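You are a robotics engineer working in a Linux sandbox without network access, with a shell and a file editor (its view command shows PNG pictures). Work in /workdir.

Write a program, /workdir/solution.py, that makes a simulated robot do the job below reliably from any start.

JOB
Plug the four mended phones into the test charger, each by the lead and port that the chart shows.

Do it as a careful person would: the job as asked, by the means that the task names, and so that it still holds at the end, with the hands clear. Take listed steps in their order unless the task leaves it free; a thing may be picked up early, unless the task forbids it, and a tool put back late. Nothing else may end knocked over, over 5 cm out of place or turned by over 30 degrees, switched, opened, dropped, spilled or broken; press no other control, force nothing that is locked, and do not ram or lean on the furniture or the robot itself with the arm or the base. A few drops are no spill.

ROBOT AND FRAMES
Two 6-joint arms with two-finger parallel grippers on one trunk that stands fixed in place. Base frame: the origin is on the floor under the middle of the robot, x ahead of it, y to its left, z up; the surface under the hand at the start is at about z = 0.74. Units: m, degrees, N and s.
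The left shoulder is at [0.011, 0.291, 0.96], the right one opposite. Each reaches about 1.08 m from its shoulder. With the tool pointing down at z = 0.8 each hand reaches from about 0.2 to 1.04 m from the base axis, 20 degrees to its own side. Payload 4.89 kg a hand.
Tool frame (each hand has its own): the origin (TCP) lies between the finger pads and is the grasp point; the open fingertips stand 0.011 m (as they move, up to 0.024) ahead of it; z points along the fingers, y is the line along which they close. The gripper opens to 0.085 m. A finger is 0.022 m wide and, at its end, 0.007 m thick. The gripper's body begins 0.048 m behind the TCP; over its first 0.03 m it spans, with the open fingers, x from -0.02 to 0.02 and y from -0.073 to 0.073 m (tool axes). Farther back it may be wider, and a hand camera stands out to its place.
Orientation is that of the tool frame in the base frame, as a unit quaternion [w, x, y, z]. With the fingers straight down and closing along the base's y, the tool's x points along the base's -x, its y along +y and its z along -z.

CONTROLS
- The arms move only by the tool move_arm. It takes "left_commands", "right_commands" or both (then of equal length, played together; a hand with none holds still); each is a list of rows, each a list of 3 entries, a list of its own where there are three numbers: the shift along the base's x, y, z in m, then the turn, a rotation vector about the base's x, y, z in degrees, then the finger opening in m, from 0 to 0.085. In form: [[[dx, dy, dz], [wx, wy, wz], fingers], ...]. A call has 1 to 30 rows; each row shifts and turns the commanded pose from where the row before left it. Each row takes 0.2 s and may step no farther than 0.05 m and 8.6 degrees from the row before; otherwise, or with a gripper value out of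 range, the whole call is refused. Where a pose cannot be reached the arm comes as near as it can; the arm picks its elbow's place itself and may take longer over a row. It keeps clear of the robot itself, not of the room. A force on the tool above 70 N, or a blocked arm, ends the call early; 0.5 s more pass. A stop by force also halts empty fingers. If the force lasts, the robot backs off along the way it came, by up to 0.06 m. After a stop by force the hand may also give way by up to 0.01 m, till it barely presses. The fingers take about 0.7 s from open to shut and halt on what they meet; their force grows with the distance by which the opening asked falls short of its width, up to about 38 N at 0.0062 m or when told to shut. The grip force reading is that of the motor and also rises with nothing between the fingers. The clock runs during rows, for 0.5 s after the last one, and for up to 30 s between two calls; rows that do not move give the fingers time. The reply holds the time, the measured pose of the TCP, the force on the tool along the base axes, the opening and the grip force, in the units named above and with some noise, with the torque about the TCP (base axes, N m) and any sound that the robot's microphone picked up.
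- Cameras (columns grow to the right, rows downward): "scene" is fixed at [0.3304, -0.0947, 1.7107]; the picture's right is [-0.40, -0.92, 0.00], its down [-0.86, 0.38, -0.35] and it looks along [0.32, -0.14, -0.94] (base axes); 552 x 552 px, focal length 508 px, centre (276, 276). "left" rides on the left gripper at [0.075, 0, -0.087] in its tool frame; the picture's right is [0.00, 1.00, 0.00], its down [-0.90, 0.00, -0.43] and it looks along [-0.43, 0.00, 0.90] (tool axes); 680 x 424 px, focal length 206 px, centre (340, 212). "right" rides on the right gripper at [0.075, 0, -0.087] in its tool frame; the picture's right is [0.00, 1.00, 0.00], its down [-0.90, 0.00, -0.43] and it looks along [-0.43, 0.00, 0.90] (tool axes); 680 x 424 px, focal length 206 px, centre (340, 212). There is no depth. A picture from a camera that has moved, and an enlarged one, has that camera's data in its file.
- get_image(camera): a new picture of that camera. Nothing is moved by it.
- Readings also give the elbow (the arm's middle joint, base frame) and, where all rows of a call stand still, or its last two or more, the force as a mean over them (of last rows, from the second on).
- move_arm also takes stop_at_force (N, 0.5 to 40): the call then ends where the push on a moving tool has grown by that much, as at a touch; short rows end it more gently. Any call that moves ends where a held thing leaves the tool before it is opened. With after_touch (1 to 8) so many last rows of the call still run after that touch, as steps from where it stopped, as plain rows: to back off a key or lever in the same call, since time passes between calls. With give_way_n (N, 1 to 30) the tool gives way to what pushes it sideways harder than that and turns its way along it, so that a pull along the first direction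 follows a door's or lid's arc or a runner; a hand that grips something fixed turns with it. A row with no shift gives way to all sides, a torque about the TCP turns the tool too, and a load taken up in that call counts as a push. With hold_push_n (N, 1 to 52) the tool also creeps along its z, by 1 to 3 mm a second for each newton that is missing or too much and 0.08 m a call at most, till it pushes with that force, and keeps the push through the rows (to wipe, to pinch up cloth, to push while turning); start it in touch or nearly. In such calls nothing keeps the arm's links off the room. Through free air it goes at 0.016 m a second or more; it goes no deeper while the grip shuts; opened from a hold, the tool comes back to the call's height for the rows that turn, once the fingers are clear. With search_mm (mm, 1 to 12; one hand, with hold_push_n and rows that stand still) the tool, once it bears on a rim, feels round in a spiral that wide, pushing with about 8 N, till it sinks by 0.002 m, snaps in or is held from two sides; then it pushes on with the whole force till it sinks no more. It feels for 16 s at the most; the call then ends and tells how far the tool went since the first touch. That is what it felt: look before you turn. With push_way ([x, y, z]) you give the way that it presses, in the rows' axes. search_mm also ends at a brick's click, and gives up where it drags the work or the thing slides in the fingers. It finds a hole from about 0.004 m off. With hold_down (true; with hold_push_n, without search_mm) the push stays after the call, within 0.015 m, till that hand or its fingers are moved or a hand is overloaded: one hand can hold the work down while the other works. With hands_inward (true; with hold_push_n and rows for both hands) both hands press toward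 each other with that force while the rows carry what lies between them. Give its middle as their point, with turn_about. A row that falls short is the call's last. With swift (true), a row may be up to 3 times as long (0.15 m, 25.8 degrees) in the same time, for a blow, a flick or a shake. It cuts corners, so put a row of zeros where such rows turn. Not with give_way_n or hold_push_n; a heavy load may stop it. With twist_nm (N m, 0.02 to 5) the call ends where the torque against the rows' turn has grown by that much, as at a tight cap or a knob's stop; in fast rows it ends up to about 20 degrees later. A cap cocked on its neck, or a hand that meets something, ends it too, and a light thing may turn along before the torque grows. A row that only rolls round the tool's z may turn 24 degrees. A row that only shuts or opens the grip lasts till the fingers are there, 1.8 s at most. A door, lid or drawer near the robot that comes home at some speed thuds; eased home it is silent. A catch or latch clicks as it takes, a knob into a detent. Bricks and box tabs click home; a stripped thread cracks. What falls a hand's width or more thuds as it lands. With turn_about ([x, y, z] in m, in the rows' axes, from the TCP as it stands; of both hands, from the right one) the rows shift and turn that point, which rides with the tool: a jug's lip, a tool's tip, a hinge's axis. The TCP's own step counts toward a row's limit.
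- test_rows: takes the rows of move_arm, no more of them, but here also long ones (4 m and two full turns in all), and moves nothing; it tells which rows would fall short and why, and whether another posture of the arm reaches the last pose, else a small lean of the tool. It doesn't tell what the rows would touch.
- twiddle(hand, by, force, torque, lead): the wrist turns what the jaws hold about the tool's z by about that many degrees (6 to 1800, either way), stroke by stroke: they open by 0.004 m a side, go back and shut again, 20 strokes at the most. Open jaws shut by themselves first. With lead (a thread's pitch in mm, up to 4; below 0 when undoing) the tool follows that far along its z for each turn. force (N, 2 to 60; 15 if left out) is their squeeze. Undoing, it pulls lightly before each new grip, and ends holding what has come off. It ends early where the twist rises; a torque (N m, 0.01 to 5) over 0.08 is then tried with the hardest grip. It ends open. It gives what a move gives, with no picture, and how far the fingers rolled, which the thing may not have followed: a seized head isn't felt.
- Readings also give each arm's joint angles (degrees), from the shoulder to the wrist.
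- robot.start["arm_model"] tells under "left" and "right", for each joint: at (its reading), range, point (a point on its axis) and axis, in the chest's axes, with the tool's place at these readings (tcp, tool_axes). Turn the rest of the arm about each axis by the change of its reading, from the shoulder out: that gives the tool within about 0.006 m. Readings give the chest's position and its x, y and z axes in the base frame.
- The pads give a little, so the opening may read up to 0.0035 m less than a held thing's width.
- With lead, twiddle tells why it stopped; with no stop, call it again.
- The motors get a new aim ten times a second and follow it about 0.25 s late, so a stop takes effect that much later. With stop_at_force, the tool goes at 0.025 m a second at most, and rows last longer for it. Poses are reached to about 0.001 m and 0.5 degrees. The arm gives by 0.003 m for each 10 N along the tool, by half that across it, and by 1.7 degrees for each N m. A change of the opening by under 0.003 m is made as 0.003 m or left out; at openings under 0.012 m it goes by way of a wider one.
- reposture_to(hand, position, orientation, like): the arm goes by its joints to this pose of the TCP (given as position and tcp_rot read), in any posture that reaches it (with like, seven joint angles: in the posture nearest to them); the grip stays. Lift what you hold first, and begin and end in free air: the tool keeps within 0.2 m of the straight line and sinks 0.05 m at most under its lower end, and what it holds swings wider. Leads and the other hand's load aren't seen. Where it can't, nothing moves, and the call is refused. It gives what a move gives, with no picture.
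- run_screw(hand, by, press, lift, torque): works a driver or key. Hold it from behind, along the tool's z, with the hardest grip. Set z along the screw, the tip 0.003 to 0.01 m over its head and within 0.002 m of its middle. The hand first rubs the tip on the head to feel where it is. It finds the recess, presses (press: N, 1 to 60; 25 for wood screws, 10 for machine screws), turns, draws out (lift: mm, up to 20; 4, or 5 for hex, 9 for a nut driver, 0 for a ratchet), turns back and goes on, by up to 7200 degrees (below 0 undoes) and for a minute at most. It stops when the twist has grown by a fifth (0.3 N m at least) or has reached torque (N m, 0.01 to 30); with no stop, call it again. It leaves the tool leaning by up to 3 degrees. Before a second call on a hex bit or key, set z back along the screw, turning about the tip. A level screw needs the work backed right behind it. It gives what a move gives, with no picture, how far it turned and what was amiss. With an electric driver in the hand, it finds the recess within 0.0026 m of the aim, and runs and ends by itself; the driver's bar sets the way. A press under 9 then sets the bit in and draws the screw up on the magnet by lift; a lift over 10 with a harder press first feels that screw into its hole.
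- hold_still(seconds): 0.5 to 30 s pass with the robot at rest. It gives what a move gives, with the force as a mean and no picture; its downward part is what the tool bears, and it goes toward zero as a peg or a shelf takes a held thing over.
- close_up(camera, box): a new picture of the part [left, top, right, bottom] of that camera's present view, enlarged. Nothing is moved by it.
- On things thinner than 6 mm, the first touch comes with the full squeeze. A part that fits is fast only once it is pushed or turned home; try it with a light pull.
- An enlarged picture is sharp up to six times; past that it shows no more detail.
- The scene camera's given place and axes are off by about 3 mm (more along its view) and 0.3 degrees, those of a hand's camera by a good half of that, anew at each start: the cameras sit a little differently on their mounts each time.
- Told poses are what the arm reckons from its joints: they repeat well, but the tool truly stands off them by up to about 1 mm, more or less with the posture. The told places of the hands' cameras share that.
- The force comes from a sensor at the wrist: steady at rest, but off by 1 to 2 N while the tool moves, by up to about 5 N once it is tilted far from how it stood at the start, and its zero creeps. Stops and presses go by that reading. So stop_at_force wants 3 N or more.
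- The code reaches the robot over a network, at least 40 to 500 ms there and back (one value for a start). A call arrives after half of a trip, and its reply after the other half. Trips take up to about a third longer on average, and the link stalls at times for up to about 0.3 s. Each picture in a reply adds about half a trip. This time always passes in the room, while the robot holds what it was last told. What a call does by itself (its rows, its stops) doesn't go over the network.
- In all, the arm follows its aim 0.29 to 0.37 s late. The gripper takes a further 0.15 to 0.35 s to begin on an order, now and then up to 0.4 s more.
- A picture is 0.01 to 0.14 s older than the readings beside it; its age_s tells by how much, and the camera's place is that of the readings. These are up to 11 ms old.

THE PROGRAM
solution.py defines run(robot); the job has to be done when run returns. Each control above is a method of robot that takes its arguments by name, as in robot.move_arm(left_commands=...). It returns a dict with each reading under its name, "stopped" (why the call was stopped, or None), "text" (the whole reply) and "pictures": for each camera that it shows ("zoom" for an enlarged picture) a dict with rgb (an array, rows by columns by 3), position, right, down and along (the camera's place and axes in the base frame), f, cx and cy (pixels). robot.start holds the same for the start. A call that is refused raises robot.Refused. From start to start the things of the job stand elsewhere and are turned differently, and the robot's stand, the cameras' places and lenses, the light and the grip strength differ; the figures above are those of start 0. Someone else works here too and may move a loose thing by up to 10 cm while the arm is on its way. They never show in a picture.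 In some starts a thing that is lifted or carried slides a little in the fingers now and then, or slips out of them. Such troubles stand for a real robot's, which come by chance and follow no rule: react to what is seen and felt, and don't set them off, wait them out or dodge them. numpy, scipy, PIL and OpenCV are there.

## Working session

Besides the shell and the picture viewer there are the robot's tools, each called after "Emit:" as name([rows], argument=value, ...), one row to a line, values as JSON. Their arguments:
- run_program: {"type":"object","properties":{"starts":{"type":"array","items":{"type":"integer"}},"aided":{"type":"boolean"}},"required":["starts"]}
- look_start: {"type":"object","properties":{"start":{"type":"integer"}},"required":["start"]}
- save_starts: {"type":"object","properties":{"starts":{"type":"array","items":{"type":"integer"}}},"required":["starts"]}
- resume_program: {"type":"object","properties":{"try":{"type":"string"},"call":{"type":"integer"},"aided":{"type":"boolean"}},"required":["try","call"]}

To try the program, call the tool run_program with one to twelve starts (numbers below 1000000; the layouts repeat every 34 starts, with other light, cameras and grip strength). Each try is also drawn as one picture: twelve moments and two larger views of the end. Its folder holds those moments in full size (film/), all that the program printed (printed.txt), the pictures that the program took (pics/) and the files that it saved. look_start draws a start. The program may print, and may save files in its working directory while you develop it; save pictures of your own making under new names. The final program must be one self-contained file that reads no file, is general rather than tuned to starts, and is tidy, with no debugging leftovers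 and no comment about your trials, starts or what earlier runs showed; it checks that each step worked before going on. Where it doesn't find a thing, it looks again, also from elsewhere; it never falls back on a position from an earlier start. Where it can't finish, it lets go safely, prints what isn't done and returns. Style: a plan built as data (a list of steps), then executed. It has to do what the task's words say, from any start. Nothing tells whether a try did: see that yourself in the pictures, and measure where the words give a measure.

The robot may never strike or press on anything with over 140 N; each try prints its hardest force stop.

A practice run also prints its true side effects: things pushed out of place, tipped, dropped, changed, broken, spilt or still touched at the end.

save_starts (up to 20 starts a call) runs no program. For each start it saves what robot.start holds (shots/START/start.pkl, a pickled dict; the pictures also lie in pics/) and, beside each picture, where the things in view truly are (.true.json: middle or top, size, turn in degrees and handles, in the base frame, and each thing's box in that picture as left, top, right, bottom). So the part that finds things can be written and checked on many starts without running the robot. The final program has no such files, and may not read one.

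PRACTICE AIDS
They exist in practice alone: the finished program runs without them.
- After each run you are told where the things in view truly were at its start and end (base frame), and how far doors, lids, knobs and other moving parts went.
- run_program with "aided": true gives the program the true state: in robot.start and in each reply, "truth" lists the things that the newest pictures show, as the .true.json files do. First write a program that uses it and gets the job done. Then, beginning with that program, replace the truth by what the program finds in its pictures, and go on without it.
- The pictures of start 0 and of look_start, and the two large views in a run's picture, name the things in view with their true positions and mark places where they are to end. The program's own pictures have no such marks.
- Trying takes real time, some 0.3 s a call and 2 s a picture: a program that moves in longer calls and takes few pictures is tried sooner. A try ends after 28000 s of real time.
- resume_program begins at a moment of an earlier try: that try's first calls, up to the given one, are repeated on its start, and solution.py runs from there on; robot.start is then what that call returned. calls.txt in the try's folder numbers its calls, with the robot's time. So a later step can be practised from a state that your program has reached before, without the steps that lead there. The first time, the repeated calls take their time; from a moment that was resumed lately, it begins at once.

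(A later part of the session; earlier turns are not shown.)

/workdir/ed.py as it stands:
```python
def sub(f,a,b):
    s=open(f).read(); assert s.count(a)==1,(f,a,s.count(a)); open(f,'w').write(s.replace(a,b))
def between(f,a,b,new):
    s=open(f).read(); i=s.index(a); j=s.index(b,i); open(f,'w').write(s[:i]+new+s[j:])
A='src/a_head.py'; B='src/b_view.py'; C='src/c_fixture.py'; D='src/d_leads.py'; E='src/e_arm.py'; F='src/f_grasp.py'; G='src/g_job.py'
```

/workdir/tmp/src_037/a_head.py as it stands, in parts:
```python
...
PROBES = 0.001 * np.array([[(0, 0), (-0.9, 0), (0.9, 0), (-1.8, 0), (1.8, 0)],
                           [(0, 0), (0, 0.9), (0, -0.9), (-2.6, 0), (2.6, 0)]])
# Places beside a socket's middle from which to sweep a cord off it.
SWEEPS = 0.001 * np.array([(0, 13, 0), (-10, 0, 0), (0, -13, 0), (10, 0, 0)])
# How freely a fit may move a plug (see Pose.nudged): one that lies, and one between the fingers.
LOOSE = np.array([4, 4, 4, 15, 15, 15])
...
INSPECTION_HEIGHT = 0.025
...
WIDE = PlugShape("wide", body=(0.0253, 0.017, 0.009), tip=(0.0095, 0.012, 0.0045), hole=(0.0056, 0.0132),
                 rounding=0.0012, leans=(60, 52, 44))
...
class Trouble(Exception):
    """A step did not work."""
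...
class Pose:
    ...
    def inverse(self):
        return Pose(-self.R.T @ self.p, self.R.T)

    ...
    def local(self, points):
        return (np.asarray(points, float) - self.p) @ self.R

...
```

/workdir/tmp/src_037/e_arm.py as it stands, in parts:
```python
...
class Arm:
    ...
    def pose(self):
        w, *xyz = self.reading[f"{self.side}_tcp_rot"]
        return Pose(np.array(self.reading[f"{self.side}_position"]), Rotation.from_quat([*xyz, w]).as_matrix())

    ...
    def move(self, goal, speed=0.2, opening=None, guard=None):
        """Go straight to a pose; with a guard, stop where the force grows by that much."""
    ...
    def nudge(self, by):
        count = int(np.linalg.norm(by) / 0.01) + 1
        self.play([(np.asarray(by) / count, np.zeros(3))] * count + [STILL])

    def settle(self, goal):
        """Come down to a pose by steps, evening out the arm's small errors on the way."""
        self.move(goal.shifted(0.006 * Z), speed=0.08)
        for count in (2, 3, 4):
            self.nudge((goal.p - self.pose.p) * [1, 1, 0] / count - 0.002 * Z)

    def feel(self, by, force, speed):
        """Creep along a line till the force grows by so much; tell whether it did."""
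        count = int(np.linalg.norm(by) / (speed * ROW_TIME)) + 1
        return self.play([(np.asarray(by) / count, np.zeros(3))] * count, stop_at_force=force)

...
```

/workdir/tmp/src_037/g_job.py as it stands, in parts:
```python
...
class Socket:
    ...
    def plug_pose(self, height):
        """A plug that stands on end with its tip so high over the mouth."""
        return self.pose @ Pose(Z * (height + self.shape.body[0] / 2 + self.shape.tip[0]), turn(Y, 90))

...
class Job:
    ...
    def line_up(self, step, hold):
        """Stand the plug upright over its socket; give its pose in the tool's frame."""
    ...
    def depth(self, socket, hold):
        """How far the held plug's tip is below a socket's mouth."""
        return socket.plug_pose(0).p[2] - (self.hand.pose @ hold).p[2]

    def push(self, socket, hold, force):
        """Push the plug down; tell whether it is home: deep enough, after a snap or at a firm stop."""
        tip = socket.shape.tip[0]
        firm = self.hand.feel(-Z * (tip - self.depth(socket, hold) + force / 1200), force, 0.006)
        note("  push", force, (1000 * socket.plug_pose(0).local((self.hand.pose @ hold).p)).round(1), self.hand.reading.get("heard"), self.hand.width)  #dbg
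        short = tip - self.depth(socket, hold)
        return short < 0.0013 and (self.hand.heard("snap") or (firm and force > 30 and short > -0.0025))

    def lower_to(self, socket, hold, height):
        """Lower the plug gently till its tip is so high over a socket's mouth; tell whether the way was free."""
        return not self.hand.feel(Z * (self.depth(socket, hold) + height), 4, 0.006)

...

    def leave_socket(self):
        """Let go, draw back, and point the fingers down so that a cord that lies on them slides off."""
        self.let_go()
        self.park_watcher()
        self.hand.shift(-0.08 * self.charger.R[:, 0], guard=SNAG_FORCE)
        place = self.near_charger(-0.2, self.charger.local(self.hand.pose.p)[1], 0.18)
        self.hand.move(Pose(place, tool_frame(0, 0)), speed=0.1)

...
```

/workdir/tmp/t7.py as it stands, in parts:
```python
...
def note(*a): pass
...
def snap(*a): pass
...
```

View /workdir/tmp/g.png

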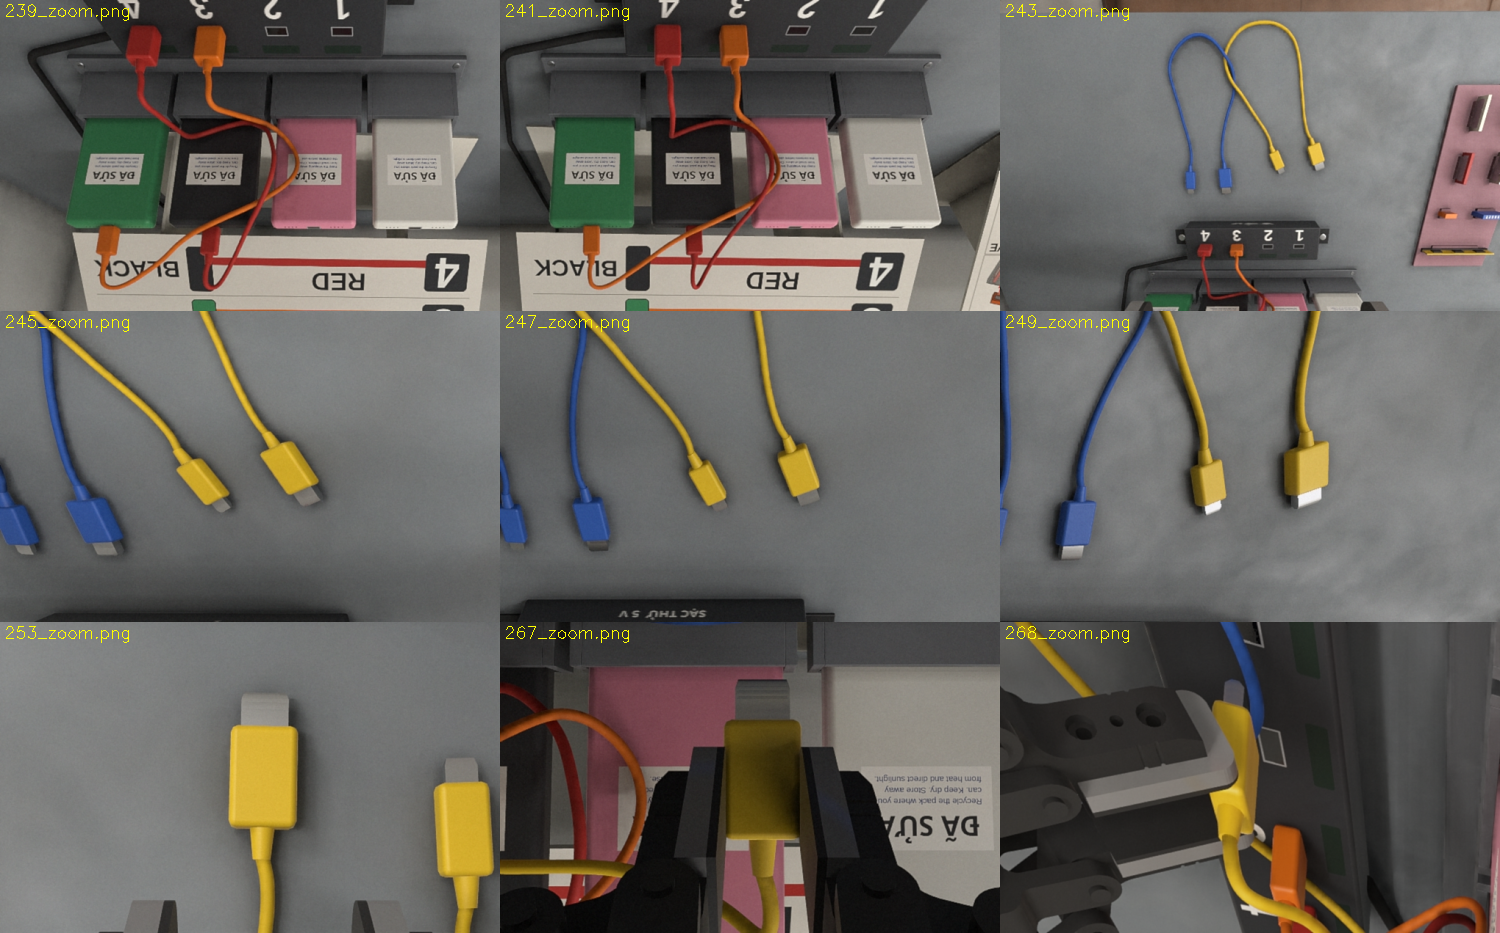

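```bash
cd /workdir && python3 - <<'E'
from ed import *
sub(A,'''# Places beside a socket's middle from which to sweep a cord off it.
SWEEPS = 0.001 * np.array([(0, 13, 0), (-10, 0, 0), (0, -13, 0), (10, 0, 0)])
''','''# Places about a port's middle, each a quarter turn from the last, between which to sweep cords off it.
SWEEPS = 0.001 * np.array([(0, 13, 0), (-10, 0, 0), (0, -13, 0), (10, 0, 0)])
''')
between(G,'    def lower_to(self','    def leave_socket','''    def goes_in(self, socket, hold):
        """Push, and harder once the tip is in the mouth; tell whether the plug is home."""
        return self.push(socket, hold, 20) or (self.depth(socket, hold) > 0.0014 and self.push(socket, hold, 34))

    def sweep(self, socket, hold):
        """Push cords off a port with the plug's tip: come down beside it where nothing lies, then cross it twice."""
        middle, sides = (socket.plug_pose(0.001) @ hold.inverse()).p, SWEEPS @ socket.pose.R.T
        for first, side in enumerate(sides):
            self.hand.nudge(Z * (middle + 0.006 - self.hand.pose.p))
            self.hand.nudge(middle + side + 0.006 * Z - self.hand.pose.p)
            if not self.hand.feel(Z * (middle - self.hand.pose.p), 4, 0.006):
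                break
        note("  sweep", side, round(1000 * self.depth(socket, hold), 1)); snap(self, "before")  #dbg
        across = sides[first - 1]
        for place in (-side, 0, across, -across, 0):
            self.hand.feel(middle + place - self.hand.pose.p, 6, 0.02)
            note("   leg", (1000 * socket.plug_pose(0).local((self.hand.pose @ hold).p)).round(1), bool(self.hand.reading["stopped"]))  #dbg
        for share in (1, 0.5):
            self.hand.nudge(share * (middle - self.hand.pose.p))
        note("  swept", (1000 * socket.plug_pose(0).local((self.hand.pose @ hold).p)).round(1)); snap(self, "after")  #dbg

    def push_home(self, step, hold):
        """Try the socket's middle, then places about it, till the plug goes in; a port is swept after a miss."""
        socket = step.socket
        for offsets in PROBES:
            hold = self.line_up(step, hold)
            self.hand.settle(socket.plug_pose(0.003) @ hold.inverse())
            if socket.shape is WIDE:
                if self.goes_in(socket, hold):
                    return
                self.sweep(socket, hold)
            for aside in np.diff(offsets, axis=0, prepend=0):
                if aside.any():
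                    self.hand.nudge(socket.pose.R @ [*aside, 0])
                if self.goes_in(socket, hold):
                    return
                slid = self.depth(socket, hold) > 0.005
                self.hand.nudge(Z * (self.depth(socket, hold) + 0.003))
                if slid:
                    break
            self.hand.move(socket.plug_pose(INSPECTION_HEIGHT) @ hold.inverse(), speed=0.05)
        raise Trouble("the plug does not go in")

''')
sub(G,"self.hand.nudge(Z * (middle + 0.006 - self.hand.pose.p))","self.hand.nudge(Z * (middle + 0.006 * Z - self.hand.pose.p))")
E
head -24 runs/037_start169/log.txt | cut -c1-200; sed -n 228,246p runs/037_start169/calls.txt | tr '\n' ';'; echo; grep -n "" runs/036_start126/calls.txt | sed -n 355,385p | cut -d: -f2 | tr '\n' ';'; ls tmp/*res* 2>/dev/null; ls shots | tr '\n' ' '
```

```text
charger [ 0.8257 -0.162   0.776 ]
fixture (array([ 0.8256, -0.1643,  0.7763]), np.float64(-0.028591966299483806), array([[ 0.9028, -0.0414,  0.8863],
       [ 0.9027, -0.1234,  0.8863],
       [ 0.9026, -0.2054,  0.8863],
       [ 0.9025, -0.2873,  0.8863]]), array([-2.2433, -0.0207,  1.0883,  0.0436,  0.04  , -0.0082]))
chart [(1, 'yellow', 'pink'), (2, 'blue', 'white'), (3, 'orange', 'green'), (4, 'red', 'black')]
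sight left the green phone [ 3.9599 -0.4886  0.3327] [-0.0604  0.2475 -0.7714]
sight left the black phone [ 3.9599 -0.4886  0.3327] [ 0.013   0.1089 -0.2837]
sight left the pink phone [ 3.9599 -0.4886  0.3327] [ 0.0271 -0.1391  0.2735]
sight left the white phone [ 3.9599 -0.4886  0.3327] [ 0.009  -0.6633  0.9427]
sight left port 4 [ 5.0829 -1.3161  0.4851] [ 0.0984  0.1911 -0.321 ]
sight left port 3 [ 5.0829 -1.3161  0.4851] [ 0.0272  0.0893 -0.13  ]
sight left port 2 [ 5.0829 -1.3161  0.4851] [-0.0271 -0.1015  0.1291]
sight left port 1 [ 5.0829 -1.3161  0.4851] [-0.0559 -0.31    0.3336]
sight right the green phone [-0.0383  0.1101 -0.085 ]
sight right the black phone [0.0249 0.1978 0.0613]
sight right the pink phone [0.023  0.1462 0.058 ]
sight right the white phone [0.0523 0.2607 0.1312]
sight right port 4 [0.0945 0.3051 0.1556]
sight right port 3 [-0.028   0.2867 -0.0396]
sight right port 2 [-0.0372  0.3196 -0.0555]
sight right port 1 [-0.0425  0.1394 -0.0638]
  covered yellow 1
  covered blue 1
228 545.1 s close_up;229 547.0 s move_arm;230 548.2 s move_arm;231 549.4 s move_arm;232 550.6 s move_arm;233 551.8 s move_arm;234 555.2 s move_arm;235 556.4 s move_arm;236 557.6 s move_arm;237 560.9 s move_arm;238 562.1 s move_arm;239 563.2 s move_arm;240 566.6 s move_arm;241 567.8 s move_arm;242 568.9 s move_arm;243 572.3 s move_arm;244 573.5 s move_arm;245 574.7 s move_arm;246 577.9 s move_arm;
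355 839.9 s close_up;356 842.0 s move_arm;357 842.2 s close_up;358 844.6 s move_arm;359 844.8 s close_up;360 847.9 s move_arm;361 848.1 s close_up;362 850.7 s move_arm;363 850.9 s close_up;364 853.3 s move_arm;365 853.5 s close_up;366 861.0 s move_arm;367 861.2 s close_up;368 863.9 s move_arm;369 864.0 s close_up;370 866.5 s move_arm;371 866.7 s close_up;372 874.9 s move_arm;373 876.7 s move_arm;374 878.3 s move_arm;375 882.1 s move_arm;376 883.1 s move_arm;377 885.1 s move_arm;378 890.9 s move_arm;379 903.3 s move_arm;380 908.1 s move_arm;381 922.9 s move_arm;382 926.8 s move_arm;383 930.1 s move_arm;384 931.9 s move_arm;385 933.6 s move_arm;tmp/res_gen.py
tmp/resume.py
0 1 10 11 12 13 14 15 16 17 18 19 2 20 21 22 23 24 25 26 27 28 29 3 30 31 32 33 4 5 6 7 8 9 
```

Emit:
save_starts(starts=[169,126,131])

```text
shots/169: start.pkl, pics/000_scene.true.json, pics/000_right.true.json, pics/000_left.true.json
shots/126: start.pkl, pics/000_scene.true.json, pics/000_right.true.json, pics/000_left.true.json
shots/131: start.pkl, pics/000_scene.true.json, pics/000_right.true.json, pics/000_left.true.json
```

```bash
cd /workdir && ls && ls tmp | head -100 && wc -l src/* && cat build.py
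```

```text
base.py
build.py
dbg.py
dev.py
ed.py
exp.py
grid.py
mkresume.py
pics
runs
shots
solution.py
src
start0
tmp
a.png
all_src.py
b.png
c1.py
c2.py
c2.txt
cals.pkl
exp.py
exp_hang.py
fix_036_start126.pkl
fz.py
fz1.txt
fz2.txt
g.png
g1.png
g128.png
g131.png
g135.png
hang.txt
k.py
m.py
m_left_0.png
m_left_12.png
m_left_24.png
m_scene_0.png
m_scene_18.png
m_scene_27.png
m_scene_9.png
meas.py
mont.py
mounts.pkl
ov.png
ov.py
ov2.png
res_gen.py
resume.py
solution_015.py
solution_030.py
solution_033.py
solution_final_a.py
src_014
src_015
src_030
src_031
src_033
src_034
src_036
src_037
t1.py
t10.py
t11.py
t12.py
t13.py
t14.py
t15.py
t16.py
t2.py
t20.py
t3.py
t4.py
t5.py
t6.py
t7.py
t8.py
t9.py
v1.py
v2.py
v3.py
v4.py
  167 src/a_head.py
   88 src/b_view.py
  188 src/c_fixture.py
  184 src/d_leads.py
  185 src/e_arm.py
  142 src/f_grasp.py
  738 src/g_job.py
 1692 total
import glob,sys
src=''.join(open(f).read() for f in sorted(glob.glob('/workdir/src/*.py')))
if 'final' in sys.argv:
    src=''.join(l for l in src.splitlines(True) if not l.rstrip().endswith('#dbg'))
else:
    src+=open('/workdir/dbg.py').read()
    for f in sys.argv[1:]: src+=open(f).read()
compile(src,'solution.py','exec')
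open('/workdir/solution.py','w').write(src)
print(len(src.splitlines()),'lines')
```

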